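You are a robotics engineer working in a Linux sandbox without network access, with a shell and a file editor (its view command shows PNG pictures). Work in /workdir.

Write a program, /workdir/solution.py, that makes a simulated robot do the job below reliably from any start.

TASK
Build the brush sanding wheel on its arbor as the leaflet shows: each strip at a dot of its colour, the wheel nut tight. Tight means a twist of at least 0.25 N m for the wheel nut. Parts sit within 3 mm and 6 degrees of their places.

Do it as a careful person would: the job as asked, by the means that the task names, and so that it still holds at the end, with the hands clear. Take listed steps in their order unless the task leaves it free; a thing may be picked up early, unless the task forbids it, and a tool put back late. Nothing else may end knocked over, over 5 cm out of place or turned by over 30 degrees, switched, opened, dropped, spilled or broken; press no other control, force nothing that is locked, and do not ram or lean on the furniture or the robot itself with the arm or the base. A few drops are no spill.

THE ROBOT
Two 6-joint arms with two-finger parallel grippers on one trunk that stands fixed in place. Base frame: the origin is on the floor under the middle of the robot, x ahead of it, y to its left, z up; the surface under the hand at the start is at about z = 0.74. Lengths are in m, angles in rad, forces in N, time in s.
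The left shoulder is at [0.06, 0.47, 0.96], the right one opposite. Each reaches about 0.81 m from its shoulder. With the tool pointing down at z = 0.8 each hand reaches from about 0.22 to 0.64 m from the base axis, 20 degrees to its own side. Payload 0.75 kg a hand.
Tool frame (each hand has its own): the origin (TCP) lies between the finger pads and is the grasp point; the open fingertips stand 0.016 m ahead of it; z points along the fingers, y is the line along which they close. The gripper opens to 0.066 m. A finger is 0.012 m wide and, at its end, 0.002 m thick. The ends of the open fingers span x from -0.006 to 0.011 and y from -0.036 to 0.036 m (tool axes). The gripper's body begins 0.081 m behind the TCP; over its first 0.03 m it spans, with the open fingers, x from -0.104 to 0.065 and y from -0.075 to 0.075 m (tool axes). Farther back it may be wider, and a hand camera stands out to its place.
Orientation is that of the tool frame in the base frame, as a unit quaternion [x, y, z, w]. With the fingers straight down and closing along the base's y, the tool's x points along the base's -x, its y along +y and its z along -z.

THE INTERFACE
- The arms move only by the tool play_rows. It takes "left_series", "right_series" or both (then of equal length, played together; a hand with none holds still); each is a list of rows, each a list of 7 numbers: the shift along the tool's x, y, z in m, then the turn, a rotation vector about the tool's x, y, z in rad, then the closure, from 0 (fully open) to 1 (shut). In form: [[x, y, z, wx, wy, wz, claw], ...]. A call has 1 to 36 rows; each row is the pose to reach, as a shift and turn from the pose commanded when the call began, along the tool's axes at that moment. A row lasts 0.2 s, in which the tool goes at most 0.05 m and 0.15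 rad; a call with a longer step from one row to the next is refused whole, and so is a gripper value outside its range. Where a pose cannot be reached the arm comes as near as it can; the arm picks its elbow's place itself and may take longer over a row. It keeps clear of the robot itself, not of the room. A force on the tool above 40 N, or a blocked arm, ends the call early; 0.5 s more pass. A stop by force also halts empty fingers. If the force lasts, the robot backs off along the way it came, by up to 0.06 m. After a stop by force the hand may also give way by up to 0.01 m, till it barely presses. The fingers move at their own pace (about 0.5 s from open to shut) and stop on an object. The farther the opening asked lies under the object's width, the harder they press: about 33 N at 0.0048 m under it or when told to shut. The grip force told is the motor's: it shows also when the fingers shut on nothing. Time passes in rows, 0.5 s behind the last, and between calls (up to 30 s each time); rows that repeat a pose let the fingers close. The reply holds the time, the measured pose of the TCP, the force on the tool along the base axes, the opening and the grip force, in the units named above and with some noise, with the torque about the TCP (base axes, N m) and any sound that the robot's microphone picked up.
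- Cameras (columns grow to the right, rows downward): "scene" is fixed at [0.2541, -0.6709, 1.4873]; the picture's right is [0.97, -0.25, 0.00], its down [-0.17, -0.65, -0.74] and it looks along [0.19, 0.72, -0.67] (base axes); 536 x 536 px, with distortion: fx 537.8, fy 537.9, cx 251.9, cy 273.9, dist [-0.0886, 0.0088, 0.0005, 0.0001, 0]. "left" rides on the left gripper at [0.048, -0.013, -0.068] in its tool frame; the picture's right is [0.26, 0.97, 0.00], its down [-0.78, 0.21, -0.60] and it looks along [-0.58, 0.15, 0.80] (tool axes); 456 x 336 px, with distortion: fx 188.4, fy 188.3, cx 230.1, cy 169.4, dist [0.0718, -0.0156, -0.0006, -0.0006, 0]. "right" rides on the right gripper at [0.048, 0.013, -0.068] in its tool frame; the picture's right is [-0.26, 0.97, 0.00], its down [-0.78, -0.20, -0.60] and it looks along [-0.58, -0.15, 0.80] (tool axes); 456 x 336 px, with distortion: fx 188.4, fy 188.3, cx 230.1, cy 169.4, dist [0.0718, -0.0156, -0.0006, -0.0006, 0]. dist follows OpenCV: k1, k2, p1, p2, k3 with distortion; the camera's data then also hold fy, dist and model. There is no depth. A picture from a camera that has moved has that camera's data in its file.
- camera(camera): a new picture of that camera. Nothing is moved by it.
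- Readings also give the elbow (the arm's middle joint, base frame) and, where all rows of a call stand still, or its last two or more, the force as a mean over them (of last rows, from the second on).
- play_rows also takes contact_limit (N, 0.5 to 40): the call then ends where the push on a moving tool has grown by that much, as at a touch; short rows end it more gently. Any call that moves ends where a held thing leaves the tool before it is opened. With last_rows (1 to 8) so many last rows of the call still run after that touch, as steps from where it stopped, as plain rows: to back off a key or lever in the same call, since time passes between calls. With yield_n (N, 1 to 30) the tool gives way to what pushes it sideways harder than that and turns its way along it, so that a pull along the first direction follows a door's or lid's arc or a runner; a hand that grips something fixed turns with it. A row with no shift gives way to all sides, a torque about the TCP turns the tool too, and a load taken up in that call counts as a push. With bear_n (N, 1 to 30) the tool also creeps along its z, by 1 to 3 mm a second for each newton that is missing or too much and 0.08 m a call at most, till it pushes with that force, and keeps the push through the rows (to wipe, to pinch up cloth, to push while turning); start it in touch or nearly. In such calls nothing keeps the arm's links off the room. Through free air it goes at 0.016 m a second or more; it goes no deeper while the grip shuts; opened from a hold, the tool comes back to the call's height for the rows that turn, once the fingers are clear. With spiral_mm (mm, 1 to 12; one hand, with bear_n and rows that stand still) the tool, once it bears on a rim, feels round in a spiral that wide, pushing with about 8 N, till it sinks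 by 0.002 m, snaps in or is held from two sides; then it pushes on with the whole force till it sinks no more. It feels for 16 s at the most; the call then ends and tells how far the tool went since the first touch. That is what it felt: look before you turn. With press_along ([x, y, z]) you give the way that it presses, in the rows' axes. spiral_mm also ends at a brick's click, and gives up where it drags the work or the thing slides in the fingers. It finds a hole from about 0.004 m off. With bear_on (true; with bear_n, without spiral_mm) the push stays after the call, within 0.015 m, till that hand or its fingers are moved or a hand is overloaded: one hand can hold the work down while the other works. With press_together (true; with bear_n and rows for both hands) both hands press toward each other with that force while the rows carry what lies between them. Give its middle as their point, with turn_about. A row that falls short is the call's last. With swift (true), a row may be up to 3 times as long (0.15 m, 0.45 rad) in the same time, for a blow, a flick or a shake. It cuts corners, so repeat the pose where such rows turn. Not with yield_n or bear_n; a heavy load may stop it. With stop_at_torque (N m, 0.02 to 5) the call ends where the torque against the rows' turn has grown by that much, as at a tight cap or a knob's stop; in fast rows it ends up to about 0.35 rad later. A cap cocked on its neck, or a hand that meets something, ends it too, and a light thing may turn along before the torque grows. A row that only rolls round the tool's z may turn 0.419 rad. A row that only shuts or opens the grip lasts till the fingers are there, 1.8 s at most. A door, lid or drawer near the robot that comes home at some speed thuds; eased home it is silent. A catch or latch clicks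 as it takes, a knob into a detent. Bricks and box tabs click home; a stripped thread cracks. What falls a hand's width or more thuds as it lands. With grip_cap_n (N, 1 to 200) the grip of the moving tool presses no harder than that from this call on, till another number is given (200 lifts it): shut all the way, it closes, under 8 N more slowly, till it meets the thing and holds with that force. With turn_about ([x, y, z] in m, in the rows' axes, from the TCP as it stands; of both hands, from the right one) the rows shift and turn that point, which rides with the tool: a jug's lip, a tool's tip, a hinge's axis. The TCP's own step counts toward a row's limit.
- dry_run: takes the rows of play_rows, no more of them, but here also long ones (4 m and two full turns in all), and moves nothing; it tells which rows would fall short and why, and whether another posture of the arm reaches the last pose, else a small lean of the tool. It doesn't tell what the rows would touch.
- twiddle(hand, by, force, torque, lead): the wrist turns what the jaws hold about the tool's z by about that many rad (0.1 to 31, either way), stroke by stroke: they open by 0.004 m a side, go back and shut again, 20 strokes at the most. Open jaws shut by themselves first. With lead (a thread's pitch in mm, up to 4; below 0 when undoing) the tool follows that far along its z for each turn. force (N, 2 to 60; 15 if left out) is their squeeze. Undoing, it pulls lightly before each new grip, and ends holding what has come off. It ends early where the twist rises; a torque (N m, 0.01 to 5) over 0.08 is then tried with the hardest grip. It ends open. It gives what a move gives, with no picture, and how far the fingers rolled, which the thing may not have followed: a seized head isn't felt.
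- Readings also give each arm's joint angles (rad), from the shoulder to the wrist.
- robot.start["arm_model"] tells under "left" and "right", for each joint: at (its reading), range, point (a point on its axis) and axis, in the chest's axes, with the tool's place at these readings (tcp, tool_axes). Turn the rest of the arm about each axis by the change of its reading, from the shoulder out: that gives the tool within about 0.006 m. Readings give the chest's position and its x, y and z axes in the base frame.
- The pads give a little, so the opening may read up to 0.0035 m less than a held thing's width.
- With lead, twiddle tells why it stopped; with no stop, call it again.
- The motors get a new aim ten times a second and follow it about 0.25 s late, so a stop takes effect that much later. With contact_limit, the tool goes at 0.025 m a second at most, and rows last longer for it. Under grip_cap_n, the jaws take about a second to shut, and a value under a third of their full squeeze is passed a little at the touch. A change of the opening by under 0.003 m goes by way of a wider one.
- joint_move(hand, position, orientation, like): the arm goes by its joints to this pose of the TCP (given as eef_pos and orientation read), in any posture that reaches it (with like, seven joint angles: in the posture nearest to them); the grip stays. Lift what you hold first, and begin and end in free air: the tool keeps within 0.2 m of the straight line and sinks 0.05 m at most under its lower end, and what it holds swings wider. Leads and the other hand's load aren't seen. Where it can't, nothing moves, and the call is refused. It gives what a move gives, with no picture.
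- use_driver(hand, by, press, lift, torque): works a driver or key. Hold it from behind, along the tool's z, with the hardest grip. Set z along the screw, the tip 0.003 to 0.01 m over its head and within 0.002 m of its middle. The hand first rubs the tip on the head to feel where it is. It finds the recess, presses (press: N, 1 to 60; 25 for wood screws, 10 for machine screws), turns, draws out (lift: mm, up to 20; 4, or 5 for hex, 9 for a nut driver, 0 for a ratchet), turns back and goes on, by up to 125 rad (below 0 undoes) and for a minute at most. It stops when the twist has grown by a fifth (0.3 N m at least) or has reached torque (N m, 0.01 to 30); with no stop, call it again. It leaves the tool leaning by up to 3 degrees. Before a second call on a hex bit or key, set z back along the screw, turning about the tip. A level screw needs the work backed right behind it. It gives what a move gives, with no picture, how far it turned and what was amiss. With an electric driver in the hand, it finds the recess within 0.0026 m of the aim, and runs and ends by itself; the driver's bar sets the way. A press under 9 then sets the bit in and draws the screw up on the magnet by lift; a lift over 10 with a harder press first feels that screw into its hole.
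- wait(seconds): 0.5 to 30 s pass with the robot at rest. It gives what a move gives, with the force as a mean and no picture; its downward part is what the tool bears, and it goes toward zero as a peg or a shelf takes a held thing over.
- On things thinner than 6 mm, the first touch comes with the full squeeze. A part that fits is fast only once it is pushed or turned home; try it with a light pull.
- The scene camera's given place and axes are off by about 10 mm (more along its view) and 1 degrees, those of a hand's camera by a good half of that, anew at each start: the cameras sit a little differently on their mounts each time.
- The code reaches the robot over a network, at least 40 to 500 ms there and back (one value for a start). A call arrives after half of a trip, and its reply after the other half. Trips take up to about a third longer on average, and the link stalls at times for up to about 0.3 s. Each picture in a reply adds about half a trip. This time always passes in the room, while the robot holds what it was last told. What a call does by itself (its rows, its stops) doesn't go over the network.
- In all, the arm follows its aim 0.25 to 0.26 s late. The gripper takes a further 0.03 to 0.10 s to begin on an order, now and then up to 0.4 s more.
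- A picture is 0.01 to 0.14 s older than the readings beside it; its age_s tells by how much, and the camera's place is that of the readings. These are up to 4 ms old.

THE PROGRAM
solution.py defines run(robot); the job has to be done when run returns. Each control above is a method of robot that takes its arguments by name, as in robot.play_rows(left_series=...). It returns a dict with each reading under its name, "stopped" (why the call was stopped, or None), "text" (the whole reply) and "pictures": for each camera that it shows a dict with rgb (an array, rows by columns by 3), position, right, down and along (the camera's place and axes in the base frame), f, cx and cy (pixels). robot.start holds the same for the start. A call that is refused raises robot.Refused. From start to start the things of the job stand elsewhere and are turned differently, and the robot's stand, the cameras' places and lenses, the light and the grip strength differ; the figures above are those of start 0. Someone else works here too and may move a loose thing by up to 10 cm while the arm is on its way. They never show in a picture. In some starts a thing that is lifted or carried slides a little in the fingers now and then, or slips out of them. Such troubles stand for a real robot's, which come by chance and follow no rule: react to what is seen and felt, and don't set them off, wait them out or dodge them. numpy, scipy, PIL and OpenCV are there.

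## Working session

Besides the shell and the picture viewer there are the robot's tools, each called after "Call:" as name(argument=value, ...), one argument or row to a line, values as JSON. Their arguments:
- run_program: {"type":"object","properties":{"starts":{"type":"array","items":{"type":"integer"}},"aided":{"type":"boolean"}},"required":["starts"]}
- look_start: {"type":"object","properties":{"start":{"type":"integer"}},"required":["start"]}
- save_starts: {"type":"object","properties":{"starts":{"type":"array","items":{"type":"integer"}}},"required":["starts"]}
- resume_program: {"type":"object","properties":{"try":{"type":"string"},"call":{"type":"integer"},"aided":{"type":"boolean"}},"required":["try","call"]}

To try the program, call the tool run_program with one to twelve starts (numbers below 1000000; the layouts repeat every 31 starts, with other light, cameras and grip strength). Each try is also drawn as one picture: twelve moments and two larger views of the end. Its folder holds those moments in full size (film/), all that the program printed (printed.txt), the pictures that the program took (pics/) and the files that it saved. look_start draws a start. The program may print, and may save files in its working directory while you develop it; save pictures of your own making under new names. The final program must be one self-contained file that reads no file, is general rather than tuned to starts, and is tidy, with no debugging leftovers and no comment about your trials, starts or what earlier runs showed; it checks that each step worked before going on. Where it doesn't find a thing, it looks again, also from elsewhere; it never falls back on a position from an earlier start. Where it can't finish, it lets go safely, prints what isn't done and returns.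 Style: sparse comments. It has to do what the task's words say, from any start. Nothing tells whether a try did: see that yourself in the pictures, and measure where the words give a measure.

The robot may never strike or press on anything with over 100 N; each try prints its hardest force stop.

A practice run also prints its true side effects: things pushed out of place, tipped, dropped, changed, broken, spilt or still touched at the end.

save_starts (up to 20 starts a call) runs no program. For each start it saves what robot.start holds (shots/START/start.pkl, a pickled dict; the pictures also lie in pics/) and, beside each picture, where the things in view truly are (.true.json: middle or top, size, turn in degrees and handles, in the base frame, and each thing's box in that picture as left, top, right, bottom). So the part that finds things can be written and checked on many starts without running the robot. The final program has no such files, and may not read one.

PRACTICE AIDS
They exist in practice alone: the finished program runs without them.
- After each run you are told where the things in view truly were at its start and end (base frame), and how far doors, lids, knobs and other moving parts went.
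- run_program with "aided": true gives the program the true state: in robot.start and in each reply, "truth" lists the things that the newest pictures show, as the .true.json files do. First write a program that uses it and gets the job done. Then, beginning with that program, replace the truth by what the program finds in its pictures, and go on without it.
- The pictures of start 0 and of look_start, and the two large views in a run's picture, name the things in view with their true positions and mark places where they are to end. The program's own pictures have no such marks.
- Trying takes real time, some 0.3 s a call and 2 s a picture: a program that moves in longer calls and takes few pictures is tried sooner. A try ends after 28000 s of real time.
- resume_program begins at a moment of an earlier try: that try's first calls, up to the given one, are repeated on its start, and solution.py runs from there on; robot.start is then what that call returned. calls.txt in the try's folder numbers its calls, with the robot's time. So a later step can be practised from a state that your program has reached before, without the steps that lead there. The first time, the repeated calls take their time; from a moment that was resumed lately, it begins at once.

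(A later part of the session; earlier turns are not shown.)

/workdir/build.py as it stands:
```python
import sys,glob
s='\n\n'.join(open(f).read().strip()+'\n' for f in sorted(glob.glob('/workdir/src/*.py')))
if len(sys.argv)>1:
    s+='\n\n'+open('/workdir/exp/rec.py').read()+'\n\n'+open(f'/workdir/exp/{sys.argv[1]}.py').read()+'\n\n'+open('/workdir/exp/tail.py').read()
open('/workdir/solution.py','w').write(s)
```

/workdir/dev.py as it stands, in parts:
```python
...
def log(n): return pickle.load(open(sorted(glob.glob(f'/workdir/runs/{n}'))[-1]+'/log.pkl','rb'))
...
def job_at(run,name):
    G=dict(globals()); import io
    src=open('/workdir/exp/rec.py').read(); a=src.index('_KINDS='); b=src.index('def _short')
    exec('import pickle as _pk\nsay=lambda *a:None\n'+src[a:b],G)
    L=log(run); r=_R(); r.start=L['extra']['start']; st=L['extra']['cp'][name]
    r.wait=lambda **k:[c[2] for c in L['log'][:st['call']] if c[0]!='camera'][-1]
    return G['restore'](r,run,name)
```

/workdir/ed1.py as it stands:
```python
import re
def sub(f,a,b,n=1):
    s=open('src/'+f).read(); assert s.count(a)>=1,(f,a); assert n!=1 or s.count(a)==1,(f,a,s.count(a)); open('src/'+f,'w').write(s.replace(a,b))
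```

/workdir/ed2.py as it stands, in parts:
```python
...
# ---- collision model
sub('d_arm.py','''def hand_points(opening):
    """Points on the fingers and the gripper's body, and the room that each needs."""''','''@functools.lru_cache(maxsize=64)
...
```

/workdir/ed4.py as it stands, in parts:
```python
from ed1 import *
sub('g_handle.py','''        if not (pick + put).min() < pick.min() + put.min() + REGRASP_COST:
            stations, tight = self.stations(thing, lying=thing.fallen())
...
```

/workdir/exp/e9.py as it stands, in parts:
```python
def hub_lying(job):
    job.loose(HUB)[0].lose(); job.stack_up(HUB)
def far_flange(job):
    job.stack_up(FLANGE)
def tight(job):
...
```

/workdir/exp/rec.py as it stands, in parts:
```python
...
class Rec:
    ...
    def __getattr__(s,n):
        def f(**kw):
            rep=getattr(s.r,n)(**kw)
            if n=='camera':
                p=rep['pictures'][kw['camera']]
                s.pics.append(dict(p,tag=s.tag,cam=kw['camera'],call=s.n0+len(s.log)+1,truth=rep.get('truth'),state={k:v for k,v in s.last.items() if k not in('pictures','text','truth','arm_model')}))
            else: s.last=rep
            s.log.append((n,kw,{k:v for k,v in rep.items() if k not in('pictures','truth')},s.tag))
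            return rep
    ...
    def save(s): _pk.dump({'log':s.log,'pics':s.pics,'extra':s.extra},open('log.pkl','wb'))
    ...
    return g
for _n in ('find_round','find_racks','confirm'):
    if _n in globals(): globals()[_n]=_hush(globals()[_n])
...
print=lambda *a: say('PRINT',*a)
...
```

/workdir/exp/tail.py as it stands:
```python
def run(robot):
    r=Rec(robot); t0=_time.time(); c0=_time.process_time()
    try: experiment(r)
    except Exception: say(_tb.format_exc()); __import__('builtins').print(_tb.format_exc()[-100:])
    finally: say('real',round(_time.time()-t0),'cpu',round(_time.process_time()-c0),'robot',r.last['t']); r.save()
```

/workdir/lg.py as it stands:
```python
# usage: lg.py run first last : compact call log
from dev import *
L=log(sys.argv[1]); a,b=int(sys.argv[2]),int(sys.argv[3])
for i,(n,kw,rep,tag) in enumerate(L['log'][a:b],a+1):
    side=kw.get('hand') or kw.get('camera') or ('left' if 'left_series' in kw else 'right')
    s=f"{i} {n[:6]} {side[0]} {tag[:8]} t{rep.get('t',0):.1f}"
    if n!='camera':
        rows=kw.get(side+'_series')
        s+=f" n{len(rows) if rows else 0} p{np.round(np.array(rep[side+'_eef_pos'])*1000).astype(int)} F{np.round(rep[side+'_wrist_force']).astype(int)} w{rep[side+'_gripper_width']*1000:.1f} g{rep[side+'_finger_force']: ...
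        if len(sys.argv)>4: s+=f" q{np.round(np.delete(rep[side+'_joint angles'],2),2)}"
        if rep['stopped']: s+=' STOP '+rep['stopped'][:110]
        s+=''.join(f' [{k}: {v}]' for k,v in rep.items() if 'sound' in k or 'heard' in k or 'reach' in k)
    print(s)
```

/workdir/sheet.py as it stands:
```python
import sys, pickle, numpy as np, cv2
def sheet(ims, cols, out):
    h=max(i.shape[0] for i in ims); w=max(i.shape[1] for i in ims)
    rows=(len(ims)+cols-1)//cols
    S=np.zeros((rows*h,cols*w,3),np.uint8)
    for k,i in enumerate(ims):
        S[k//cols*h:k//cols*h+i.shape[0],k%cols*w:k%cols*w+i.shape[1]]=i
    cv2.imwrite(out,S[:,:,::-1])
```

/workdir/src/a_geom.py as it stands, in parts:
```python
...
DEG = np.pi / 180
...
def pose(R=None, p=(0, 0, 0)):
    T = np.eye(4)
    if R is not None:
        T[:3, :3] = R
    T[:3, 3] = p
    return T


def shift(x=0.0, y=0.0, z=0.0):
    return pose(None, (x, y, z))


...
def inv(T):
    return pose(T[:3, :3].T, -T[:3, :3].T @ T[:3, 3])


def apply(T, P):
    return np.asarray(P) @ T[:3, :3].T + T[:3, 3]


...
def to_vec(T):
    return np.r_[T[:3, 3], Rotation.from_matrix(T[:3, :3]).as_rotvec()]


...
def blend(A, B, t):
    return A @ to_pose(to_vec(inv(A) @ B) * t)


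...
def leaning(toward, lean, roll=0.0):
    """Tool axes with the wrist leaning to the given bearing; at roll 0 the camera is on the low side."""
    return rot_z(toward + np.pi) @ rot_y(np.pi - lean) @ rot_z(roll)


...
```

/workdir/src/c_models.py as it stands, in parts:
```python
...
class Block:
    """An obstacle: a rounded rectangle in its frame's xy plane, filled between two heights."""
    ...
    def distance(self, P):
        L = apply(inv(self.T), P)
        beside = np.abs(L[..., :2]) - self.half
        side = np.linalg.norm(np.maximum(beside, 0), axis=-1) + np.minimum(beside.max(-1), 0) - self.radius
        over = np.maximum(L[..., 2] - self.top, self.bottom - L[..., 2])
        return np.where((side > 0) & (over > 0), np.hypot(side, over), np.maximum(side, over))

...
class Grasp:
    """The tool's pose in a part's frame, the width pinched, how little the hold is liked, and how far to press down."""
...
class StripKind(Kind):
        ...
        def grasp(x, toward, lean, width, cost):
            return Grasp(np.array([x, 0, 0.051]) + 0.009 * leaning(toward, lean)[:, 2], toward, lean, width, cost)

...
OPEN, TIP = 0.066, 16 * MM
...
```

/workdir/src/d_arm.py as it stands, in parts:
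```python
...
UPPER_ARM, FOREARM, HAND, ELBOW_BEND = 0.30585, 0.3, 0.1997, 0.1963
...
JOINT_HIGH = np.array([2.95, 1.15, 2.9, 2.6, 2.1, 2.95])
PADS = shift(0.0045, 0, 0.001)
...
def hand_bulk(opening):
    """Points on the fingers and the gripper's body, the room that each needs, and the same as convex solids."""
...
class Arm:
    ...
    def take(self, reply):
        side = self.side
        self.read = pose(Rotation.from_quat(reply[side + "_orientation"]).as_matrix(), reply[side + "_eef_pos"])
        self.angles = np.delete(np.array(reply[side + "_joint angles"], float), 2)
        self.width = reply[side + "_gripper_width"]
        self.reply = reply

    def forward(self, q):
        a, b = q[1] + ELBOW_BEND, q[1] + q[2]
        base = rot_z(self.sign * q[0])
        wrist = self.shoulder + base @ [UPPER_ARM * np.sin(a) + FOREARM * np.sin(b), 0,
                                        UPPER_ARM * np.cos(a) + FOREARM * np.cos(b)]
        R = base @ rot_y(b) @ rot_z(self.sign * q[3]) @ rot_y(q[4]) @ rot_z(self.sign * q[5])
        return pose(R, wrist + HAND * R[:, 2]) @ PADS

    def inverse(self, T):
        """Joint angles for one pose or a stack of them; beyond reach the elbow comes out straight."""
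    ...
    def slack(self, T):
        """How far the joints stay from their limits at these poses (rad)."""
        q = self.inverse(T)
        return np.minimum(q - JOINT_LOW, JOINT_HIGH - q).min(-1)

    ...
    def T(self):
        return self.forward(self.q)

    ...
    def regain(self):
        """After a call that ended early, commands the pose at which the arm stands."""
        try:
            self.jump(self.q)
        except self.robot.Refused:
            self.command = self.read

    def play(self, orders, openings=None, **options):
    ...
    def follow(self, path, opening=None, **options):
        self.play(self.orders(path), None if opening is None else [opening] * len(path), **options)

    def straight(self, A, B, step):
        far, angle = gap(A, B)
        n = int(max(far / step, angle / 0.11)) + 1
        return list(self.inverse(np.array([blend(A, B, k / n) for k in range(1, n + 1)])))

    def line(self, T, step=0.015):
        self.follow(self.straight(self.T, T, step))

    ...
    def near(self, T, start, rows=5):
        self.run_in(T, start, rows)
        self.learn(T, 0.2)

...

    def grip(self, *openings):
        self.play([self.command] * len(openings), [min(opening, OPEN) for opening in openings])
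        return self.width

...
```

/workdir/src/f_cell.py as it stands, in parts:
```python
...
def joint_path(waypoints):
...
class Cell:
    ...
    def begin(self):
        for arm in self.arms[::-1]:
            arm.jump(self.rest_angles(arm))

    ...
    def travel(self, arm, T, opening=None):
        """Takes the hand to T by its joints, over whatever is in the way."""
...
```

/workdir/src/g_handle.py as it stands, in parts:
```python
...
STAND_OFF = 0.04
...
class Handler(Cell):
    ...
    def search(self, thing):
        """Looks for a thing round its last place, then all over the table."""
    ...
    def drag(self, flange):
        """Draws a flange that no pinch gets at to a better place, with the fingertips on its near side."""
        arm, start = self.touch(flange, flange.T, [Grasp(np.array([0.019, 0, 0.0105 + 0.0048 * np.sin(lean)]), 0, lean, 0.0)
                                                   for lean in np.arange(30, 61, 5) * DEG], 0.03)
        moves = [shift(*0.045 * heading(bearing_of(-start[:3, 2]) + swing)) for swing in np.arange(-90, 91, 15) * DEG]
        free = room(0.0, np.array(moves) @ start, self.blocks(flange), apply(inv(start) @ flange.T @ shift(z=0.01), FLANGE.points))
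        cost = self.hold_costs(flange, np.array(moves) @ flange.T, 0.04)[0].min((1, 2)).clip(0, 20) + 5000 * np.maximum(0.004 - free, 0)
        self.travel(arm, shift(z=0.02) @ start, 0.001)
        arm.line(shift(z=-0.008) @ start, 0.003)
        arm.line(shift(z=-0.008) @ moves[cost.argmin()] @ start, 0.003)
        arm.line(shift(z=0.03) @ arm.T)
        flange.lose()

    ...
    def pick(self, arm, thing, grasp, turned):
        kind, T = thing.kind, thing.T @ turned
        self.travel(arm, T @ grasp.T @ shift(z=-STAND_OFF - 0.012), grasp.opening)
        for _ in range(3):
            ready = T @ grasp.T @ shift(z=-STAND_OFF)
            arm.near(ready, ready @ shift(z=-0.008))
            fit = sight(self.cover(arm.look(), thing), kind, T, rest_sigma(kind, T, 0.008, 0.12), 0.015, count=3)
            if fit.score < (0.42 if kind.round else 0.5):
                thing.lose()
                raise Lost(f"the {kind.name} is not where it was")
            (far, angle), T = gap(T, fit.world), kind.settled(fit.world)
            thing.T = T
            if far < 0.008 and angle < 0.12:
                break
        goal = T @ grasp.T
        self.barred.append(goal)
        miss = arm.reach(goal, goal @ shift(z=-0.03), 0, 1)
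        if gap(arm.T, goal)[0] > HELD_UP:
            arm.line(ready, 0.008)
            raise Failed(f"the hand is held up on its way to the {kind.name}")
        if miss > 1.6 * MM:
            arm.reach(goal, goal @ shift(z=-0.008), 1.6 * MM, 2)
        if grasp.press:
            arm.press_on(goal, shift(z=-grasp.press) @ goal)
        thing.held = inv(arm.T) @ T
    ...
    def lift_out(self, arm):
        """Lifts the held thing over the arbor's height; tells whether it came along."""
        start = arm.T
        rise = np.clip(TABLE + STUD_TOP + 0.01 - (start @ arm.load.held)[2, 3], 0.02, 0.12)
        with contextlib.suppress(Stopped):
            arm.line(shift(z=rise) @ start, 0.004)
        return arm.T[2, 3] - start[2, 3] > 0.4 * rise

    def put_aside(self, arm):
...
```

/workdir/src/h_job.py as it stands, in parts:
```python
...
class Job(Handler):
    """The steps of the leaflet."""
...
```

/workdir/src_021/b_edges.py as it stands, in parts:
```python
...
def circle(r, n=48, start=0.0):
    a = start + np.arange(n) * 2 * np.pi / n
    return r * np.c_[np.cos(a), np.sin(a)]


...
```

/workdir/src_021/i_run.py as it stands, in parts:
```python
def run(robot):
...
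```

```bash
cd /workdir && sed -i "s/('find_round','find_racks','confirm')/('find_round','find_racks','confirm','find_toppled')/" exp/rec.py && cat dev.py | head -80 && cat > m35.py <<'E'
from dev import *
job=job_at('025_start1','resumed')
L=log('025_start1')
a=job.arms[0]
for i in (12,13,14,15,22,23,24,25):
    n,kw,rep,tag=L['log'][i]
    a.take(rep); T=a.T
    print(i,tag,apply(T,[0,0,TIP])*1000,apply(T,[0.0048,0,TIP])*1000,np.arccos(-T[2,2])/DEG, a.q, rep['left_wrist_force'])
E
python3 m35.py
```

```text
import sys,glob,pickle,json,os,time
for _f in sorted(glob.glob('/workdir/src/*.py')):
    exec(compile(open(_f).read(),_f,'exec'))
from sheet import sheet
np.set_printoptions(linewidth=200,suppress=True,precision=3)
def start(s): return pickle.load(open(f'/workdir/shots/{s}/start.pkl','rb'))
def log(n): return pickle.load(open(sorted(glob.glob(f'/workdir/runs/{n}'))[-1]+'/log.pkl','rb'))
def rd(r,h): return pose(Rotation.from_quat(r[h+'_orientation']).as_matrix(),r[h+'_eef_pos'])
def draw(view,items,sc=2,crop=None,gamma=0.7,text=''):
    im=(255*(view.soft/255)**gamma).astype(np.uint8)
    x0,y0,x1,y1=crop or (0,0,im.shape[1],im.shape[0])
    im=cv2.resize(im[y0:y1,x0:x1],None,fx=sc,fy=sc,interpolation=cv2.INTER_CUBIC)
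    for n,(sh,T) in enumerate(items):
        k,uv,nr,d=sh.visible(view,T)
        for u in uv: cv2.circle(im,tuple((((u-[x0,y0]+0.5)*sc-0.5)*16).round().astype(int).tolist()),10,[(0,255,0),(255,255,0),(0,255,255),(255,0,255)][n%4],-1,cv2.LINE_AA,4)
    cv2.putText(im,text,(3,12),0,0.42,(255,128,0),1,cv2.LINE_AA)
    return im
def bundle(make,x0,items,sig_x,reaches=(3,2,1.5,1.5),verbose=True):
    """items: dicts view,T,prior,sigma,(arg),(group). make(x,arg)->Shape. groups share T"""
    x=np.array(x0,float); n=len(x)
    groups={}
    for i,it in enumerate(items): groups.setdefault(it.get('group',i),[]).append(it)
    for reach in reaches:
        cache={}
        def shapes(arg):
            if arg not in cache:
                cache[arg]=(make(x,arg),[make(x+np.eye(n)[j]*1e-5,arg).rows[:,:3] for j in range(n)])
            return cache[arg]
        H=np.diag(np.array(sig_x,float)**-2.); g=H@(np.array(x0)-x); back=[]; E=[]
        for G in groups.values():
            T=G[0]['T']; held=np.diag(np.array(G[0]['sigma'],float)**-2)
            A=held.copy(); B=np.zeros((6,n)); b=held@to_vec(inv(T)@G[0]['prior'])
            for it in G:
                v=it['view']; sh,ds=shapes(it.get('arg'))
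                k,uv,nr,dark=sh.visible(v,T)
                if len(k)<6: continue
                off,cl=match_edges(v,uv,nr,dark,reach)
                w=cl*sh.rows[k,14]*np.clip(1-(off/(reach+0.3))**2,0,None)**2/0.64
                J=pixel_jacobian(v,T,sh.rows[k,:3],nr)
                Jx=np.array([((v.project(apply(T,d[k]))-uv)*nr).sum(1)/1e-5 for d in ds]).T
                A+=(J.T*w)@J; B+=(J.T*w)@Jx; b+=J.T@(w*off); H+=(Jx.T*w)@Jx; g+=Jx.T@(w*off); E.append((off,w))
            Ai=np.linalg.inv(A); H-=B.T@Ai@B; g-=B.T@Ai@b; back.append((G,Ai,B,b))
        dx=np.linalg.solve(H,g); x=x+dx
        for G,Ai,B,b in back:
            T=G[0]['T']@to_pose(Ai@(b-B@dx))
            for it in G: it['T']=T
        o=np.concatenate([e[0] for e in E]); w=np.concatenate([e[1] for e in E])
        if verbose: print(reach,'rms',np.sqrt((w*o*o).sum()/w.sum()).round(3),x.round(2))
    if verbose: print('sd',np.sqrt(np.diag(np.linalg.inv(H))).round(2))
    return x
class _R: pass
def arms_of(st):
    r=_R(); r.start=start(st); return [Arm(r,'left'),Arm(r,'right')]
def mkview(arms,p):
    arm=arms[p['cam']=='right']; v=View(p); v.arm=arm; v.width=p['state'][p['cam']+'_gripper_width']; v.q=arm.inverse(v.given@arm.given_mount@PADS); arm.place(v); return v
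def cal(name):
    L=log(name); arms=arms_of(int(name.split('start')[1])%31) if 'start' not in L['extra'] else None
    if arms is None:
        r=_R(); r.start=L['extra']['start']; arms=[Arm(r,'left'),Arm(r,'right')]
    for a,o,m in zip(arms,L['extra']['offsets'],L['extra']['mounts']): a.offsets=o; a.mount=m
    return L,arms
def mosaic(views,z=TABLE,cell=0.002):
    best=None
    for v in views:
        rgb,seen,P=ground_map(v,z,(0.52,0.03),(0.33,0.56),cell); d=np.where(seen,np.linalg.norm(P-v.T[:3,3],axis=-1)**2/(v.T[2,3]-z),9)
        if best is None: best=np.full(d.shape,8.); im=np.zeros(rgb.shape)
        m=d<best; best[m]=d[m]; im[m]=rgb[m]
    return im[::-1,::-1].astype(np.uint8).copy()
def job_at(run,name):
    G=dict(globals()); import io
    src=open('/workdir/exp/rec.py').read(); a=src.index('_KINDS='); b=src.index('def _short')
    exec('import pickle as _pk\nsay=lambda *a:None\n'+src[a:b],G)
    L=log(run); r=_R(); r.start=L['extra']['start']; st=L['extra']['cp'][name]
    r.wait=lambda **k:[c[2] for c in L['log'][:st['call']] if c[0]!='camera'][-1]
    return G['restore'](r,run,name)
12 drag [774.661 307.33  773.54 ] [771.923 307.289 769.597] 55.218348636284105 [ 0.295  1.121  0.919 -1.009  0.293  1.17 ] [0.7, 0.7, 3.4]
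13 drag [775.972 306.062 751.38 ] [773.265 306.03  747.416] 55.67538881988812 [ 0.295  1.177  0.889 -1.105  0.271  1.266] [-5.9, 2.2, 9.0]
14 drag [733.675 293.141 751.951] [730.98  293.101 747.979] 55.84556543765091 [ 0.342  1.043  1.182 -1.672  0.282  1.881] [14.9, -2.9, -13.0]
15 drag [738.017 291.241 791.672] [735.392 291.141 787.655] 56.84731709442634 [ 0.342  0.966  1.197 -1.526  0.279  1.737] [12.9, -4.1, -12.0]
22 drag [773.524 305.108 774.524] [770.779 305.072 770.586] 55.11906237300186 [ 0.298  1.117  0.924 -1.005  0.294  1.167] [0.7, -0.1, 3.4]
23 drag [775.26  304.773 751.581] [772.553 304.763 747.617] 55.67687778584775 [ 0.297  1.175  0.892 -1.112  0.272  1.27 ] [-8.8, 3.0, 11.2]
24 drag [733.165 291.438 752.061] [730.47  291.407 748.089] 55.84969845321225 [ 0.345  1.042  1.182 -1.67   0.284  1.879] [14.3, -3.7, -13.9]
25 drag [737.207 289.961 790.878] [734.583 289.874 786.86 ] 56.848968077577595 [ 0.345  0.967  1.198 -1.532  0.282  1.742] [13.1, -4.0, -12.7]
```

```bash
cd /workdir && grep -v "see#" runs/024_start5/out.txt | tail -32 | cut -c1-200; python3 - <<'E'
from dev import *
L=log('024_start5'); n=len(L['log']); print(n)
import subprocess
print(subprocess.run(f'python3 lg.py 024_start5 {n-8} {n} q',shell=True,capture_output=True,text=True).stdout)
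print([ (k,v) for k,v in L['log'][-2][2].items() if 'elbow' in k or 'reach' in k])
E
```

```text
         ~~~~~~~~~~^^^
  File "solution.py", line 2215, in experiment
    resume(r,[('021_start13','f2',137,hub_lying),('021_start1','f15',468,far_flange),('021_start25','stock',0,tight),('021_start5','stock',0,topple)])
    ~~~~~~^^^^^^^^^^^^^^^^^^^^^^^^^^^^^^^^^^^^^^^^^^^^^^^^^^^^^^^^^^^^^^^^^^^^^^^^^^^^^^^^^^^^^^^^^^^^^^^^^^^^^^^^^^^^^^^^^^^^^^^^^^^^^^^^^^^^^^^^^^^^
  File "solution.py", line 2191, in resume
    say('case',run,cp,call); checkpoint(job,'resumed'); f(job)
                                                        ~^^^^^
  File "solution.py", line 2213, in topple
    lay(job,h,[T@pose(rot_y(np.pi),0.06*UP) for T,k in zip(*job.stations(h)) if k<0.5],HUB.lying_grasps); h.lose(); job.stack_up(HUB)
    ~~~^^^^^^^^^^^^^^^^^^^^^^^^^^^^^^^^^^^^^^^^^^^^^^^^^^^^^^^^^^^^^^^^^^^^^^^^^^^^^^^^^^^^^^^^^^^^^^^^^
  File "solution.py", line 2207, in lay
    job.pick(job.arms[a],thing,grasps[g],K[pt[0,a,g]]); job.set_down(job.arms[a],T[n]@K[qt[n,a,g]],grasps[g].opening)
                                                        ~~~~~~~~~~~~^^^^^^^^^^^^^^^^^^^^^^^^^^^^^^^^^^^^^^^^^^^^^^^^^
  File "solution.py", line 2118, in g
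    res=f(self,*a,**k)
  File "solution.py", line 1675, in set_down
    self.let_go(arm, opening)
    ~~~~~~~~~~~^^^^^^^^^^^^^^
  File "solution.py", line 1631, in let_go
    arm.line(arm.T @ shift(z=-STAND_OFF), 0.01)
    ~~~~~~~~^^^^^^^^^^^^^^^^^^^^^^^^^^^^^^^^^^^
  File "solution.py", line 814, in line
    self.follow(self.straight(self.T, T, step))
    ~~~~~~~~~~~^^^^^^^^^^^^^^^^^^^^^^^^^^^^^^^^
  File "solution.py", line 806, in follow
    self.play(self.orders(path), None if opening is None else [opening] * len(path), **options)
    ~~~~~~~~~^^^^^^^^^^^^^^^^^^^^^^^^^^^^^^^^^^^^^^^^^^^^^^^^^^^^^^^^^^^^^^^^^^^^^^^^^^^^^^^^^^
  File "solution.py", line 790, in play
    raise Stopped(f"the {self.side} arm {why}")
<run_path>.Stopped: the right arm row 3 (row 3: the arm would meet the robot's body; short by 0.003 m and 0.0 rad)

real 304 cpu 28 robot 428.2
111
104 play_r r set_down t415.4 n8 p[354  15 795] F[ -3 -10   3] w57.7 g33 q[ 1.25  0.82  1.39 -0.96  0.86 -1.27]
105 camera r check_ho t0.0
106 play_r r set_down t416.6 n1 p[354  17 790] F[ -4 -13   2] w57.7 g34 q[ 1.25  0.83  1.38 -0.96  0.86 -1.27]
107 play_r r set_down t421.1 n19 p[354  19 785] F[ 0 -1  2] w57.7 g33 q[ 1.25  0.84  1.38 -0.97  0.84 -1.25]
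108 play_r r set_down t424.5 n14 p[354  21 783] F[ -5 -13   8] w57.7 g33 q[ 1.25  0.86  1.37 -0.98  0.84 -1.25]
109 play_r r set_down t426.2 n3 p[354  22 780] F[-2 -9  3] w65.9 g0 q[ 1.25  0.86  1.37 -0.98  0.84 -1.25]
110 play_r r set_down t427.4 n5 p[342  26 802] F[ 4 13 -9] w65.9 g0 q[ 1.27  0.81  1.38 -0.96  0.86 -1.25] [right hand out of reach, approached as far as the arm can: row 3 (row 3: the arm would meet the robot's body; short by 0.003 m and 0.0 rad)]
111 joint_ r regain t428.2 n0 p[341  26 802] F[-1 -2 -3] w65.9 g1 q[ 1.27  0.81  1.39 -0.96  0.86 -1.25]

[('left_elbow', [0.02, 0.462, 1.263]), ('right_elbow', [0.1359, -0.2232, 1.123]), ('right hand out of reach, approached as far as the arm can', "row 3 (row 3: the arm would meet the robot's body; short by 0.003 m and 0.0 rad)")]
```

```bash
cd /workdir && grep -l "robot's body" runs/*/out.txt | head; grep -h -o "arm row [0-9]* (row [0-9]*: [^;]*" runs/0[12]*/out.txt | sed 's/[0-9]\+/N/g' | sort | uniq -c; cat > exp/e10.py <<'E'
def experiment(r):
    job=Job(r); job.begin(); rng=np.random.default_rng(0); res=[]
    for arm in job.arms:
        n=0
        while n<220:
            T=pose(leaning(rng.uniform(0,2*np.pi),rng.uniform(10,65)*DEG),(rng.uniform(0.22,0.42),rng.uniform(-0.35,0.35),rng.uniform(0.76,0.95)))
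            w=T[:3,3]-HAND*T[:3,2]
            if arm.slack(T[None])[0]<0 or w[0]>0.28: continue
            n+=1; qs=[arm.inverse(shift(0.12)@T),arm.inverse(T)]
            path=joint_path([arm.q,qs[0]])[2::3]+qs
            rows=[[*to_vec(inv(arm.command)@arm.forward(q)@inv(PADS)).tolist(),0.0] for q in path]
            try: rep=r.dry_run(**{arm.side+'_series':rows}); txt=rep['text']
            except r.Refused as e: txt='REFUSED '+str(e)
            res.append((arm.side,T,len(rows),txt))
    r.extra['res']=res
E
python3 build.py e10
```

```text
runs/024_start5/out.txt
      2 arm row N (row N: the arm would meet the robot's body
```

Call:
run_program(
  starts=[0],
  aided=true,
)

```text
start 0: the program crashed; ended at 63 s after 442 calls; force stops 0; side effects: none; picture: runs/026_start0/film.png
truly, at the start (base frame, m): spacer collar middle [0.414, 0.178, 0.748], turned -41.0 degrees; flange middle [0.382, 0.094, 0.745], turned -7.0 degrees; flange middle [0.523, -0.059, 0.745], turned 138.0 degrees; slotted hub middle [0.527, 0.124, 0.77], turned -1.0 degrees; coarse brush strip middle [0.439, 0.338, 0.778], turned -80.0 degrees; coarse brush strip middle [0.478, 0.345, 0.778], turned -80.0 degrees; coarse brush strip middle [0.517, 0.352, 0.778], turned -80.0 degrees; coarse brush strip middle [0.557, 0.359, 0.778], turned -80.0 degrees; coarse brush strip middle [0.596, 0.366, 0.778], turned -80.0 degrees; coarse brush strip middle [0.636, 0.373, 0.778], turned -80.0 degrees; fine brush strip middle [0.313, -0.314, 0.778], turned -71.0 degrees; fine brush strip middle [0.35, -0.3, 0.778], turned -71.0 degrees; fine brush strip middle [0.388, -0.287, 0.778], turned -71.0 degrees; fine brush strip middle [0.426, -0.274, 0.778], turned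 -71.0 degrees; fine brush strip middle [0.463, -0.26, 0.778], turned -71.0 degrees; fine brush strip middle [0.501, -0.247, 0.778], turned -71.0 degrees
truly, at the end (base frame, m): spacer collar middle [0.414, 0.178, 0.748], turned -41.0 degrees; flange middle [0.382, 0.094, 0.745], turned -7.0 degrees; flange middle [0.523, -0.059, 0.745], turned 138.0 degrees; slotted hub middle [0.527, 0.124, 0.77], turned -1.0 degrees; coarse brush strip middle [0.439, 0.338, 0.778], turned -80.0 degrees; coarse brush strip middle [0.478, 0.345, 0.778], turned -80.0 degrees; coarse brush strip middle [0.517, 0.352, 0.778], turned -80.0 degrees; coarse brush strip middle [0.557, 0.359, 0.778], turned -80.0 degrees; coarse brush strip middle [0.596, 0.366, 0.778], turned -80.0 degrees; coarse brush strip middle [0.636, 0.373, 0.778], turned -80.0 degrees; fine brush strip middle [0.313, -0.314, 0.778], turned -71.0 degrees; fine brush strip middle [0.35, -0.3, 0.778], turned -71.0 degrees; fine brush strip middle [0.388, -0.287, 0.778], turned -71.0 degrees; fine brush strip middle [0.426, -0.274, 0.778], turned -71.0 degrees; fine brush strip middle [0.463, -0.26, 0.778], turned -71.0 degrees; fine brush strip middle [0.501, -0.247, 0.778], turned -71.0 degrees
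Traceback (most recent call last):
  File "solution.py", line 2216, in run
    finally: say('real',round(_time.time()-t0),'cpu',round(_time.process_time()-c0),'robot',r.last['t']); r.save()
                                                                                            ~~~~~~^^^^^
KeyError: 't'
```

```bash
cd /workdir && sed -i "s/            else: s.last=rep/            elif 't' in rep: s.last=rep/" exp/rec.py && python3 build.py e10 && ls runs | tail -3
```

```text
024_start5
025_start1
026_start0
```

Call:
run_program(
  starts=[0],
  aided=true,
)

```text
start 0: the program ran to its end; ended at 63 s after 442 calls; force stops 0; side effects: none; picture: runs/027_start0/film.png
truly, at the start (base frame, m): spacer collar middle [0.414, 0.178, 0.748], turned -41.0 degrees; flange middle [0.382, 0.094, 0.745], turned -7.0 degrees; flange middle [0.523, -0.059, 0.745], turned 138.0 degrees; slotted hub middle [0.527, 0.124, 0.77], turned -1.0 degrees; coarse brush strip middle [0.439, 0.338, 0.778], turned -80.0 degrees; coarse brush strip middle [0.478, 0.345, 0.778], turned -80.0 degrees; coarse brush strip middle [0.517, 0.352, 0.778], turned -80.0 degrees; coarse brush strip middle [0.557, 0.359, 0.778], turned -80.0 degrees; coarse brush strip middle [0.596, 0.366, 0.778], turned -80.0 degrees; coarse brush strip middle [0.636, 0.373, 0.778], turned -80.0 degrees; fine brush strip middle [0.313, -0.314, 0.778], turned -71.0 degrees; fine brush strip middle [0.35, -0.3, 0.778], turned -71.0 degrees; fine brush strip middle [0.388, -0.287, 0.778], turned -71.0 degrees; fine brush strip middle [0.426, -0.274, 0.778], turned -71.0 degrees; fine brush strip middle [0.463, -0.26, 0.778], turned -71.0 degrees; fine brush strip middle [0.501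, -0.247, 0.778], turned -71.0 degrees
truly, at the end (base frame, m): spacer collar middle [0.414, 0.178, 0.748], turned -41.0 degrees; flange middle [0.382, 0.094, 0.745], turned -7.0 degrees; flange middle [0.523, -0.059, 0.745], turned 138.0 degrees; slotted hub middle [0.527, 0.124, 0.77], turned -1.0 degrees; coarse brush strip middle [0.439, 0.338, 0.778], turned -80.0 degrees; coarse brush strip middle [0.478, 0.345, 0.778], turned -80.0 degrees; coarse brush strip middle [0.517, 0.352, 0.778], turned -80.0 degrees; coarse brush strip middle [0.557, 0.359, 0.778], turned -80.0 degrees; coarse brush strip middle [0.596, 0.366, 0.778], turned -80.0 degrees; coarse brush strip middle [0.636, 0.373, 0.778], turned -80.0 degrees; fine brush strip middle [0.313, -0.314, 0.778], turned -71.0 degrees; fine brush strip middle [0.35, -0.3, 0.778], turned -71.0 degrees; fine brush strip middle [0.388, -0.287, 0.778], turned -71.0 degrees; fine brush strip middle [0.426, -0.274, 0.778], turned -71.0 degrees; fine brush strip middle [0.463, -0.26, 0.778], turned -71.0 degrees; fine brush strip middle [0.501, -0.247, 0.778], turned -71.0 degrees
```

```bash
cd /workdir && cat > m36.py <<'E'
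from dev import *
import re,collections
res=log('027_start0')['extra']['res']
print(collections.Counter(re.sub(r'[0-9.]+','N',t)[:160] for *_,t in res).most_common(6))
rows=[]
for side,T,n,t in res:
    w=T[:3,3]-HAND*T[:3,2]; bad=bool(re.search(rf"row {n}\b[^\n]*?body",t)); s=1 if side=='right' else -1
    rows.append((w[0],w[1]*s,w[2],bad,'body' in t,s))
R=np.array(rows); np.save('/tmp/body.npy',R)
im=np.full((420,900,3),255,np.uint8)
for x,y,z,b,anyb,s in R:
    cv2.circle(im,(int(450-y*1000),int(400-x*1300)),3 if z<1.0 else 5,(255,0,0) if b else (255,180,0) if anyb else (0,160,0),-1 if s>0 else 1)
for x in (0.1,0.2): cv2.line(im,(0,int(400-x*1300)),(900,int(400-x*1300)),(0,0,0))
for y in (-.2,0,.2): cv2.line(im,(int(450-y*1000),0),(int(450-y*1000),420),(0,0,0))
cv2.imwrite('v/a.png',im[...,::-1])
E
python3 m36.py
```

```text
[('every row is in reach', 392), ("right hand would fall short: row N (row N: the arm would meet the robot's body; short by N m and N rad; no clear posture reaches the last pose from here; it doe", 15), ("left hand would fall short: row N (row N: the arm would meet the robot's body; short by N m and N rad; no clear posture reaches the last pose from here; it does", 11), ("left hand would fall short: row N (row N: the arm would meet the robot's body; short by N m and N rad; no clear posture reaches the last pose from here)", 4), ('right hand would fall short: row N, N (row N: joint N at its end (N is at the shoulder); short by N m and N rad; another posture of the arm reaches the last pos', 3), ("right hand would fall short: row N (row N: the arm would meet the robot's body; short by N m and N rad; no clear posture reaches the last pose from here)", 3)]
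```

View /workdir/v/a.png

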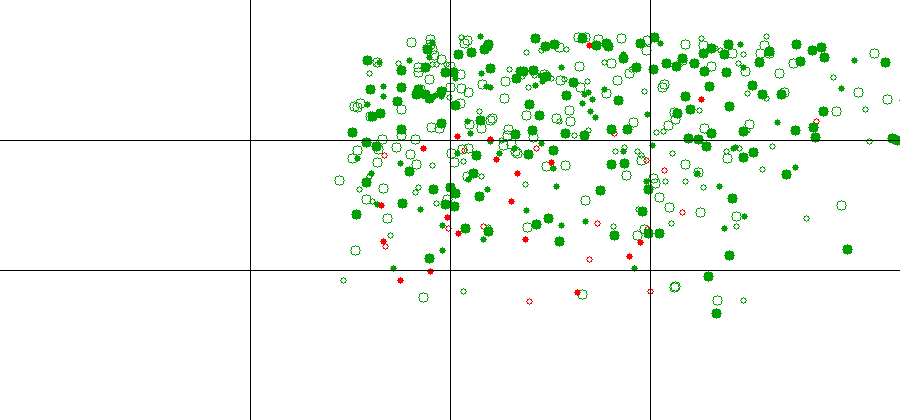

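```bash
cd /workdir && cat > m36b.py <<'E'
from dev import *
import re
res=log('027_start0')['extra']['res']
stand=Block(shift(), 0.91, half=(0.165, 1))
out=[]
for side,T,n,t in res:
    bad='body' in t
    w=T[:3,3]-HAND*T[:3,2]
    pts,m,_=hand_bulk(0.066)
    d=(stand.distance(apply(T,pts))-m).min()
    dw=min(stand.distance(T[:3,3]-k*T[:3,2]) for k in (0.14,0.17,0.2))
    out.append((bad,d,dw,*w,*T[:3,3]))
O=np.array(out)
np.set_printoptions(precision=0)
B=O[O[:,0]>0]; print((B[np.argsort(-np.minimum(B[:,1],B[:,2]-0.055))][:14,1:]*1000))
G=O[O[:,0]==0]; print((G[np.argsort(np.minimum(G[:,1],G[:,2]-0.055))][:14,1:]*1000))
for r in (0.04,0.05,0.055,0.06,0.07):
    f=np.minimum(O[:,1],O[:,2]-r)<0; print(r,'missed',(~f&(O[:,0]>0)).sum(),'false',(f&(O[:,0]==0)).sum())
E
python3 m36b.py
```

```text
[[ -11.   94.  273. -140.  915.  226.   -8.  773.]
 [ -15.   38.  203.   -8.  892.  283. -150.  777.]
 [ -19.   64.  231. -252.  902.  224.  -72.  815.]
 [ -30.   52.  214.  367.  957.  223.  241.  802.]
 [ -30.   29.  176.  215.  975.  230.  238.  784.]
 [ -30.   41.  192.   14.  977.  236.  -21.  786.]
 [ -34.   29.  194.   87.  865.  245.  255.  771.]
 [ -35.   40.  205.  165.  894.  226.  312.  760.]
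 [ -35.   48.  200.  -41.  987.  230.  -74.  792.]
 [ -29.   19.  184.  196.  868.  270.  345.  767.]
 [ -40.   31.  185.  -46.  941.  254.   41.  775.]
 [ -41.   33.  183. -101.  971.  232. -166.  788.]
 [ -41.   35.  188.  -65.  959.  229. -120.  772.]
 [ -45.   36.  194.   26.  948.  234.  -46.  766.]]
[[   7.  -26.  139.  356.  857.  319.  337.  771.]
 [ -19.   -1.  126.  -60.  926.  290.  -67.  812.]
 [ -24.    1.  146.   29.  911.  281.    1.  766.]
 [ -25.    1.  165.   76.  911.  290.  -48.  817.]
 [ -51.   39.   83.   14.  991.  223.   27.  849.]
 [ -22.    5.  151.  -14.  921.  279.  -30.  769.]
 [ -46.   25.   77.  294.  967.  234.  231.  862.]
 [ -46.   14.  132.   39.  959.  250.  -70.  840.]
 [ -45.   29.  101. -185.  985.  228. -205.  832.]
 [ -45.   39.  186.   93.  986.  226.   25.  802.]
 [ -24.   12.  133.  287.  942.  283.  273.  810.]
 [ -35.   15.  134. -112.  975.  237. -131.  806.]
 [   2.   15.  168.  215.  925.  315.  273.  803.]
 [ -35.   18.  141. -294.  964.  269. -338.  817.]]
0.04 missed 0 false 119
0.05 missed 0 false 125
0.055 missed 0 false 128
0.06 missed 0 false 130
0.07 missed 0 false 133
```

```bash
cd /workdir && python3 - <<'E'
from ed1 import sub
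sub('g_handle.py',"""        arm.line(arm.T @ shift(z=-STAND_OFF), 0.01)

    def check_hold""","""        with contextlib.suppress(Stopped):
            arm.line(arm.T @ shift(z=-STAND_OFF), 0.01)

    def check_hold""")
sub('g_handle.py',"""        arm.line(shift(z=-0.008) @ start, 0.003)
        arm.line(shift(z=-0.008) @ moves[cost.argmin()] @ start, 0.003)
        arm.line(shift(z=0.03) @ arm.T)
""","""        arm.near(start, shift(z=0.015) @ start)
        arm.bear_down([start] * 8 + [blend(start, moves[cost.argmin()] @ start, t) for t in np.linspace(0, 1, 20)], 8)
        arm.line(shift(z=0.03) @ arm.T)
""")
sub('d_arm.py',"""    def grip(self, *openings):""","""    def bear_down(self, poses, force):
        \"\"\"Goes through the poses, which start where the tool is, while pressing downward.\"\"\"
        self.play([T @ inv(poses[0]) @ self.command for T in poses], bear_n=force, press_along=(-self.command[2, :3]).tolist())
        self.regain()

    def grip(self, *openings):""")
sub('g_handle.py',"""        self.travel(arm, T @ grasp.T @ shift(z=-STAND_OFF - 0.012), grasp.opening)
        for _ in range(3):""","""        self.barred.append(T @ grasp.T)
        self.travel(arm, T @ grasp.T @ shift(z=-STAND_OFF - 0.012), grasp.opening)
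        for _ in range(3):""")
sub('g_handle.py',"""        goal = T @ grasp.T
        self.barred.append(goal)
""","""        goal = self.barred[-1] = T @ grasp.T
""")
E
python3 - <<'E'
s=open('/workdir/exp/e9.py').read()
s=s.replace("def hub_lying(job):\n","def hub_lying(job):\n    job.stack+=0.01\n").replace("def far_flange(job):\n","def far_flange(job):\n")
open('/workdir/exp/e9.py','w').write(s)
E
python3 build.py e9; grep -n "checkpoint stock" runs/021_start5/out.txt; grep -n "^>\|^ *>set_down\|^ *>pick" runs/024_start5/out.txt | tail; cat runs/024_start5/calls.txt | tail -3
```

```text
1:== checkpoint stock call 52 t 92.9
14:>attempt spacer collar . . @71 t154
32:  >pick left spacer collar g(0,50) [0.0 0.0 0.0 180] @77 t168
35:  >set_down left [370.0 0.0 740.0 160] 0.058 @83 t195
43:  >pick left spacer collar g(0,40) [0.0 0.0 0.0 10] @92 t223
61:>attempt flange . . @111 t274
66:  >pick right flange g(0,35) [0.0 0.0 0.0 -160] @111 t274
84:>pick left hub g(0,45) [0.0 0.0 0.0 60] @130 t327
88:>set_down left [370.0 50.0 769.0 -90] 0.066 @138 t359
93:>pick right hub g(0,140) [0.0 0.0 0.0 0] @147 t385
96:>set_down right [370.0 0.0 800.0 0] 0.066 @154 t408
161 426.2 s play_rows
162 427.4 s play_rows
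163 428.2 s joint_move
```

Call:
resume_program(
  try="021_start1",
  call=468,
  aided=true,
)

```text
start 1: the program ran to its end; ended at 1344 s after 76 calls; force stops 0; side effects: none; picture: runs/028_start1/film.png
truly, at the start (base frame, m): spacer collar middle [0.258, 0.111, 0.748], turned -56.0 degrees; flange middle [0.713, 0.277, 0.745], turned -107.0 degrees; flange middle [0.425, 0.116, 0.745], turned 68.0 degrees; slotted hub middle [0.543, -0.167, 0.77], turned -50.0 degrees; coarse brush strip middle [0.424, 0.357, 0.778], turned -82.0 degrees; coarse brush strip middle [0.464, 0.362, 0.778], turned -82.0 degrees; coarse brush strip middle [0.503, 0.368, 0.778], turned -82.0 degrees; coarse brush strip middle [0.543, 0.373, 0.778], turned -82.0 degrees; coarse brush strip middle [0.582, 0.378, 0.778], turned -82.0 degrees; coarse brush strip middle [0.622, 0.383, 0.778], turned -82.0 degrees; fine brush strip middle [0.459, -0.29, 0.778], turned -96.0 degrees; fine brush strip middle [0.499, -0.294, 0.778], turned -96.0 degrees; fine brush strip middle [0.539, -0.299, 0.778], turned -96.0 degrees; fine brush strip middle [0.579, -0.303, 0.778], turned -96.0 degrees; fine brush strip middle [0.619, -0.307, 0.778], turned -96.0 degrees; fine brush strip middle [0.658, -0.311, 0.778], turned -96.0 degrees
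truly, at the end (base frame, m): flange middle [0.794, 0.304, 0.745], turned -109.0 degrees; slotted hub middle [0.525, 0.032, 0.81], turned -89.0 degrees; coarse brush strip middle [0.525, -0.015, 0.81], turned -89.0 degrees; coarse brush strip middle [0.565, 0.056, 0.81], turned 31.0 degrees; coarse brush strip middle [0.524, 0.079, 0.81], turned 91.0 degrees; coarse brush strip middle [0.566, 0.009, 0.81], turned -29.0 degrees; coarse brush strip middle [0.484, 0.008, 0.81], turned -149.0 degrees; coarse brush strip middle [0.484, 0.055, 0.81], turned 151.0 degrees; fine brush strip middle [0.478, 0.031, 0.81], turned -180.0 degrees; fine brush strip middle [0.501, 0.072, 0.81], turned 121.0 degrees; fine brush strip middle [0.548, 0.073, 0.81], turned 60.0 degrees; fine brush strip middle [0.502, -0.009, 0.81], turned -120.0 degrees; fine brush strip middle [0.572, 0.032, 0.81], turned 1.0 degrees; fine brush strip middle [0.548, -0.009, 0.81], turned -61.0 degrees; wheel nut middle [0.427, -0.105, 0.752], turned 99.0 degrees; coarse strip rack middle [0.523, 0.371, 0.752], turned -82.0 degrees
led(f"the {thing.kind.name} could not be fitted")
<run_path>.Failed: the flange could not be fitted
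```

Call:
resume_program(
  try="021_start5",
  call=52,
  aided=true,
)

```text
start 5: the program ran to its end; ended at 635 s after 171 calls; force stops 0; side effects: none; picture: runs/029_start5/film.png
truly, at the start (base frame, m): spacer collar middle [0.256, 0.225, 0.748], turned 45.0 degrees; flange middle [0.519, 0.211, 0.745], turned -161.0 degrees; flange middle [0.568, -0.07, 0.745], turned -79.0 degrees; slotted hub middle [0.377, 0.149, 0.77], turned -53.0 degrees; coarse brush strip middle [0.48, 0.411, 0.778], turned -116.0 degrees; coarse brush strip middle [0.516, 0.394, 0.778], turned -116.0 degrees; coarse brush strip middle [0.552, 0.376, 0.778], turned -116.0 degrees; coarse brush strip middle [0.588, 0.359, 0.778], turned -116.0 degrees; coarse brush strip middle [0.624, 0.342, 0.778], turned -116.0 degrees; coarse brush strip middle [0.66, 0.324, 0.778], turned -116.0 degrees; fine brush strip middle [0.387, -0.292, 0.778], turned -100.0 degrees; fine brush strip middle [0.426, -0.299, 0.778], turned -100.0 degrees; fine brush strip middle [0.465, -0.306, 0.778], turned -100.0 degrees; fine brush strip middle [0.505, -0.313, 0.778], turned -100.0 degrees; fine brush strip middle [0.544, -0.321, 0.778], turned -100.0 degrees; fine brush strip middle [0.583, -0.328, 0.778], turned -100.0 degrees
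truly, at the end (base frame, m): flange middle [0.519, 0.211, 0.745], turned -161.0 degrees; flange middle [0.525, 0.032, 0.775], turned -49.0 degrees; slotted hub middle [0.525, 0.032, 0.81], turned 90.0 degrees; coarse brush strip middle [0.48, 0.411, 0.778], turned -116.0 degrees; coarse brush strip middle [0.516, 0.394, 0.778], turned -116.0 degrees; coarse brush strip middle [0.552, 0.376, 0.778], turned -116.0 degrees; fine brush strip middle [0.387, -0.292, 0.778], turned -100.0 degrees; fine brush strip middle [0.426, -0.299, 0.778], turned -100.0 degrees; fine brush strip middle [0.465, -0.306, 0.778], turned -100.0 degrees; fine brush strip middle [0.505, -0.313, 0.778], turned -100.0 degrees; fine brush strip middle [0.544, -0.321, 0.778], turned -100.0 degrees; fine brush strip middle [0.583, -0.328, 0.778], turned -100.0 degrees; wheel nut middle [0.36, -0.13, 0.752], turned 19.0 degrees; leaflet middle [0.759, -0.019, 0.873], turned -93.0 degrees; coarse strip rack middle [0.57, 0.368, 0.752], turned -116.0 degrees; fine strip rack middle [0.485, -0.309, 0.752], turned -100.0 degrees
```

```bash
cd /workdir && grep -v "see#" runs/029_start5/out.txt | tail -52 | cut -c1-170; grep -v "see#" runs/028_start1/out.txt | sed -n 14,50p | cut -c1-200; python3 lg.py 028_start1 12 20 q
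```

```text
 >check_hold right @156 t415
  held#16 3 best 0.82 [ 0.4  0.   0.7  3.5 -2.8  3.2]
 miss [ 0.5 -2.  -2.4]
 miss [ 0.  -1.  -2.4]
 >regain @163 t431
>attempt hub . . @164 t432
 >slide_on hub @164 t432
  >get_at hub @164 t432
   >search hub @164 t432
    >spot . hub @173 t462
     spotted 3 (array([368.1,  10.2, 768.6]), 'up', array([  0.,   0., -10.]), 'x', array([-9.6,  2.9,  0. ]))
     = True
  >route hub . 0.1092 @173 t462
   = (6.693 left g(15,140) [0.0 0.0 0.0 60] [370.0 290.0 769.0 -90] None)
  >pick left hub g(15,140) [0.0 0.0 0.0 60] @173 t462
   miss [-0.2  1.1  0.9]
  >set_down left [370.0 290.0 769.0 -90] 0.066 @180 t500
   >check_hold left @182 t507
    held#21 3 best 0.87 [ 0.5 -0.   0.2 -2.2 -3.   1.6]
   miss [ 0.6 -0.7 -0.9]
  >get_at hub @188 t520
  >route hub . 0.1092 @188 t520
   = (2.618 left g(0,45) [0.0 0.0 0.0 0] [370.0 0.0 740.0 180] None)
  >pick left hub g(0,45) [0.0 0.0 0.0 0] @188 t520
   miss [1.7 0.1 1. ]
   miss [1.3 0.4 0.4]
  >set_down left [370.0 0.0 740.0 180] 0.066 @195 t552
   >check_hold left @197 t562
    held#23 3 best 0.82 [-3.4 -0.2 -4.1 -2.4 67.4 -1.6]
   miss [-1.2  2.5 -4. ]
   miss [-1.4  0.7 -1.2]
  >get_at hub @204 t579
  >route hub . 0.1092 @204 t579
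   = (0.0472 left g(15,30) [0.0 0.0 0.0 -120] [522.0 31.1 780.0 120] 0)
  >pick left hub g(15,30) [0.0 0.0 0.0 -120] @204 t579
   miss [ 1.1 -0.4  2.3]
  >check_hold left @212 t603
   held#25 3 best 0.89 [  1.9   0.1  -0.  -10.7  -8.9  11.5]
  >enter left [522.0 31.1 844.2 120] 0.0007 False @214 t605
   miss [-1.5  1.8 -3.9]
   miss [-1.5  0.9 -2.2]
   miss [-0.8  1.  -2.5]
   miss [-0.8 -0.  -1.3]
   >sunk left [522.0 31.1 844.2 120] @219 t628
    = 0.006119
   >sunk left [522.0 31.1 844.2 120] @219 t628
    = 0.006119
   = True
 >is_seated hub @222 t635
  = True
== checkpoint h3 call 223 t 635.0
real 598 cpu 58 robot 635.0
PRINT Trying again: the flange is not where it was.
 >slide_on flange @474 t1196
  >get_at flange @474 t1196
   >search flange @474 t1196
    >spot . flange @480 t1206
     spotted 3 (array([791.3, 306.5, 742.8]), 'up', array([ 0., -0., 10.]), 'x', array([10., -0.,  0.]))
     = True
   >make_room flange @480 t1206
    = False
   >drag flange @480 t1206
    >regain @483 t1218
    ! Stopped the left arm row 11 (row 11: joint 2 at its end (1 is at the shoulder); short by 0.001 m and 0.0 rad)
   ! Stopped the left arm row 11 (row 11: joint 2 at its end (1 is at the shoulder); short by 0.001 m and 0.0 rad)
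  ! Stopped the left arm row 11 (row 11: joint 2 at its end (1 is at the shoulder); short by 0.001 m and 0.0 rad)
PRINT Trying again: the left arm row 11 (row 11: joint 2 at its end (1 is at the shoulder); short by 0.001 m and 0.0 rad).
 >slide_on flange @484 t1219
  >get_at flange @484 t1219
   >search flange @484 t1219
    >spot . flange @490 t1228
     spotted 3 (array([791.8, 306.2, 742.8]), 'up', array([ 0.,  0., 10.]), 'x', array([10.,  0.,  0.]))
     = True
   >make_room flange @490 t1228
    = False
   >drag flange @490 t1228
    >regain @493 t1240
    ! Stopped the left arm row 11 (row 11: joint 2 at its end (1 is at the shoulder); short by 0.001 m and 0.0 rad)
   ! Stopped the left arm row 11 (row 11: joint 2 at its end (1 is at the shoulder); short by 0.001 m and 0.0 rad)
  ! Stopped the left arm row 11 (row 11: joint 2 at its end (1 is at the shoulder); short by 0.001 m and 0.0 rad)
PRINT Trying again: the left arm row 11 (row 11: joint 2 at its end (1 is at the shoulder); short by 0.001 m and 0.0 rad).
 >slide_on flange @494 t1240
  >get_at flange @494 t1240
   >search flange @494 t1240
    >spot . flange @500 t1250
     spotted 3 (array([792.4, 305.8, 742.7]), 'up', array([ 0.,  0., 10.]), 'x', array([10., -0.,  0.]))
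     = True
   >make_room flange @500 t1250
    = False
13 play_r l drag t1213.0 n25 p[767 325 793] F[-4  2  3] w0.0 g25 q[ 0.11  1.13  0.89  1.09  0.39 -1.28]
14 play_r l drag t1215.2 n8 p[768 325 770] F[-15   2   8] w0.0 g25 q[ 0.11  1.18  0.85  1.13  0.38 -1.32]
15 play_r l drag t1217.9 n28 p[773 324 768] F[-7  0 11] w0.0 g25 q[ 0.11  1.21  0.82  1.16  0.38 -1.36] [left hand out of reach, approached as far as the arm can: row 11 (row 11: joint 2 at its end (1 is at the shoulder); short by 0.001 m and 0.0 rad)]
16 joint_ l regain t1218.7 n0 p[773 324 768] F[ 0  1 -3] w0.0 g26 q[ 0.11  1.21  0.82  1.15  0.38 -1.34]
17 play_r l search t1223.5 n20 p[703 289 889] F[ 6 -2 -7] w65.9 g0 q[ 0.32  0.96  0.66 -0.18  1.06  0.44]
18 camera l search t0.0
19 play_r l search t1225.8 n8 p[709 339 895] F[29 -5 -1] w65.9 g0 q[ 0.14  0.9   0.78  0.22  0.99 -0.43]
20 camera l search t0.0
```

```bash
cd /workdir && python3 - <<'E'
from ed1 import sub
sub('d_arm.py',"""    def bear_down(self, poses, force):
        \"\"\"Goes through the poses, which start where the tool is, while pressing downward.\"\"\"
        self.play([T @ inv(poses[0]) @ self.command for T in poses], bear_n=force, press_along=(-self.command[2, :3]).tolist())
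        self.regain()
""","""    def wipe(self, A, B):
        \"\"\"Goes from pose A to pose B with the shoulder bearing the tool down.\"\"\"
        path = np.array([self.inverse(A)] * 6 + self.straight(A, B, 0.003))
        path[:, 1] = np.minimum(path[:, 1] + 0.03 * np.minimum(np.arange(len(path)) / 4, 1), JOINT_HIGH[1] + 0.06)
        self.follow(list(path))
""")
sub('g_handle.py',"""        arm.near(start, shift(z=0.015) @ start)
        arm.bear_down([start] * 8 + [blend(start, moves[cost.argmin()] @ start, t) for t in np.linspace(0, 1, 20)], 8)
""","""        arm.line(start, 0.003)
        arm.wipe(start, moves[cost.argmin()] @ start)
""")
sub('g_handle.py',"Grasp(np.array([0.019, 0, 0.0105","Grasp(np.array([0.017, 0, 0.0105")
E
python3 build.py e9
```

```text
(no output)
```

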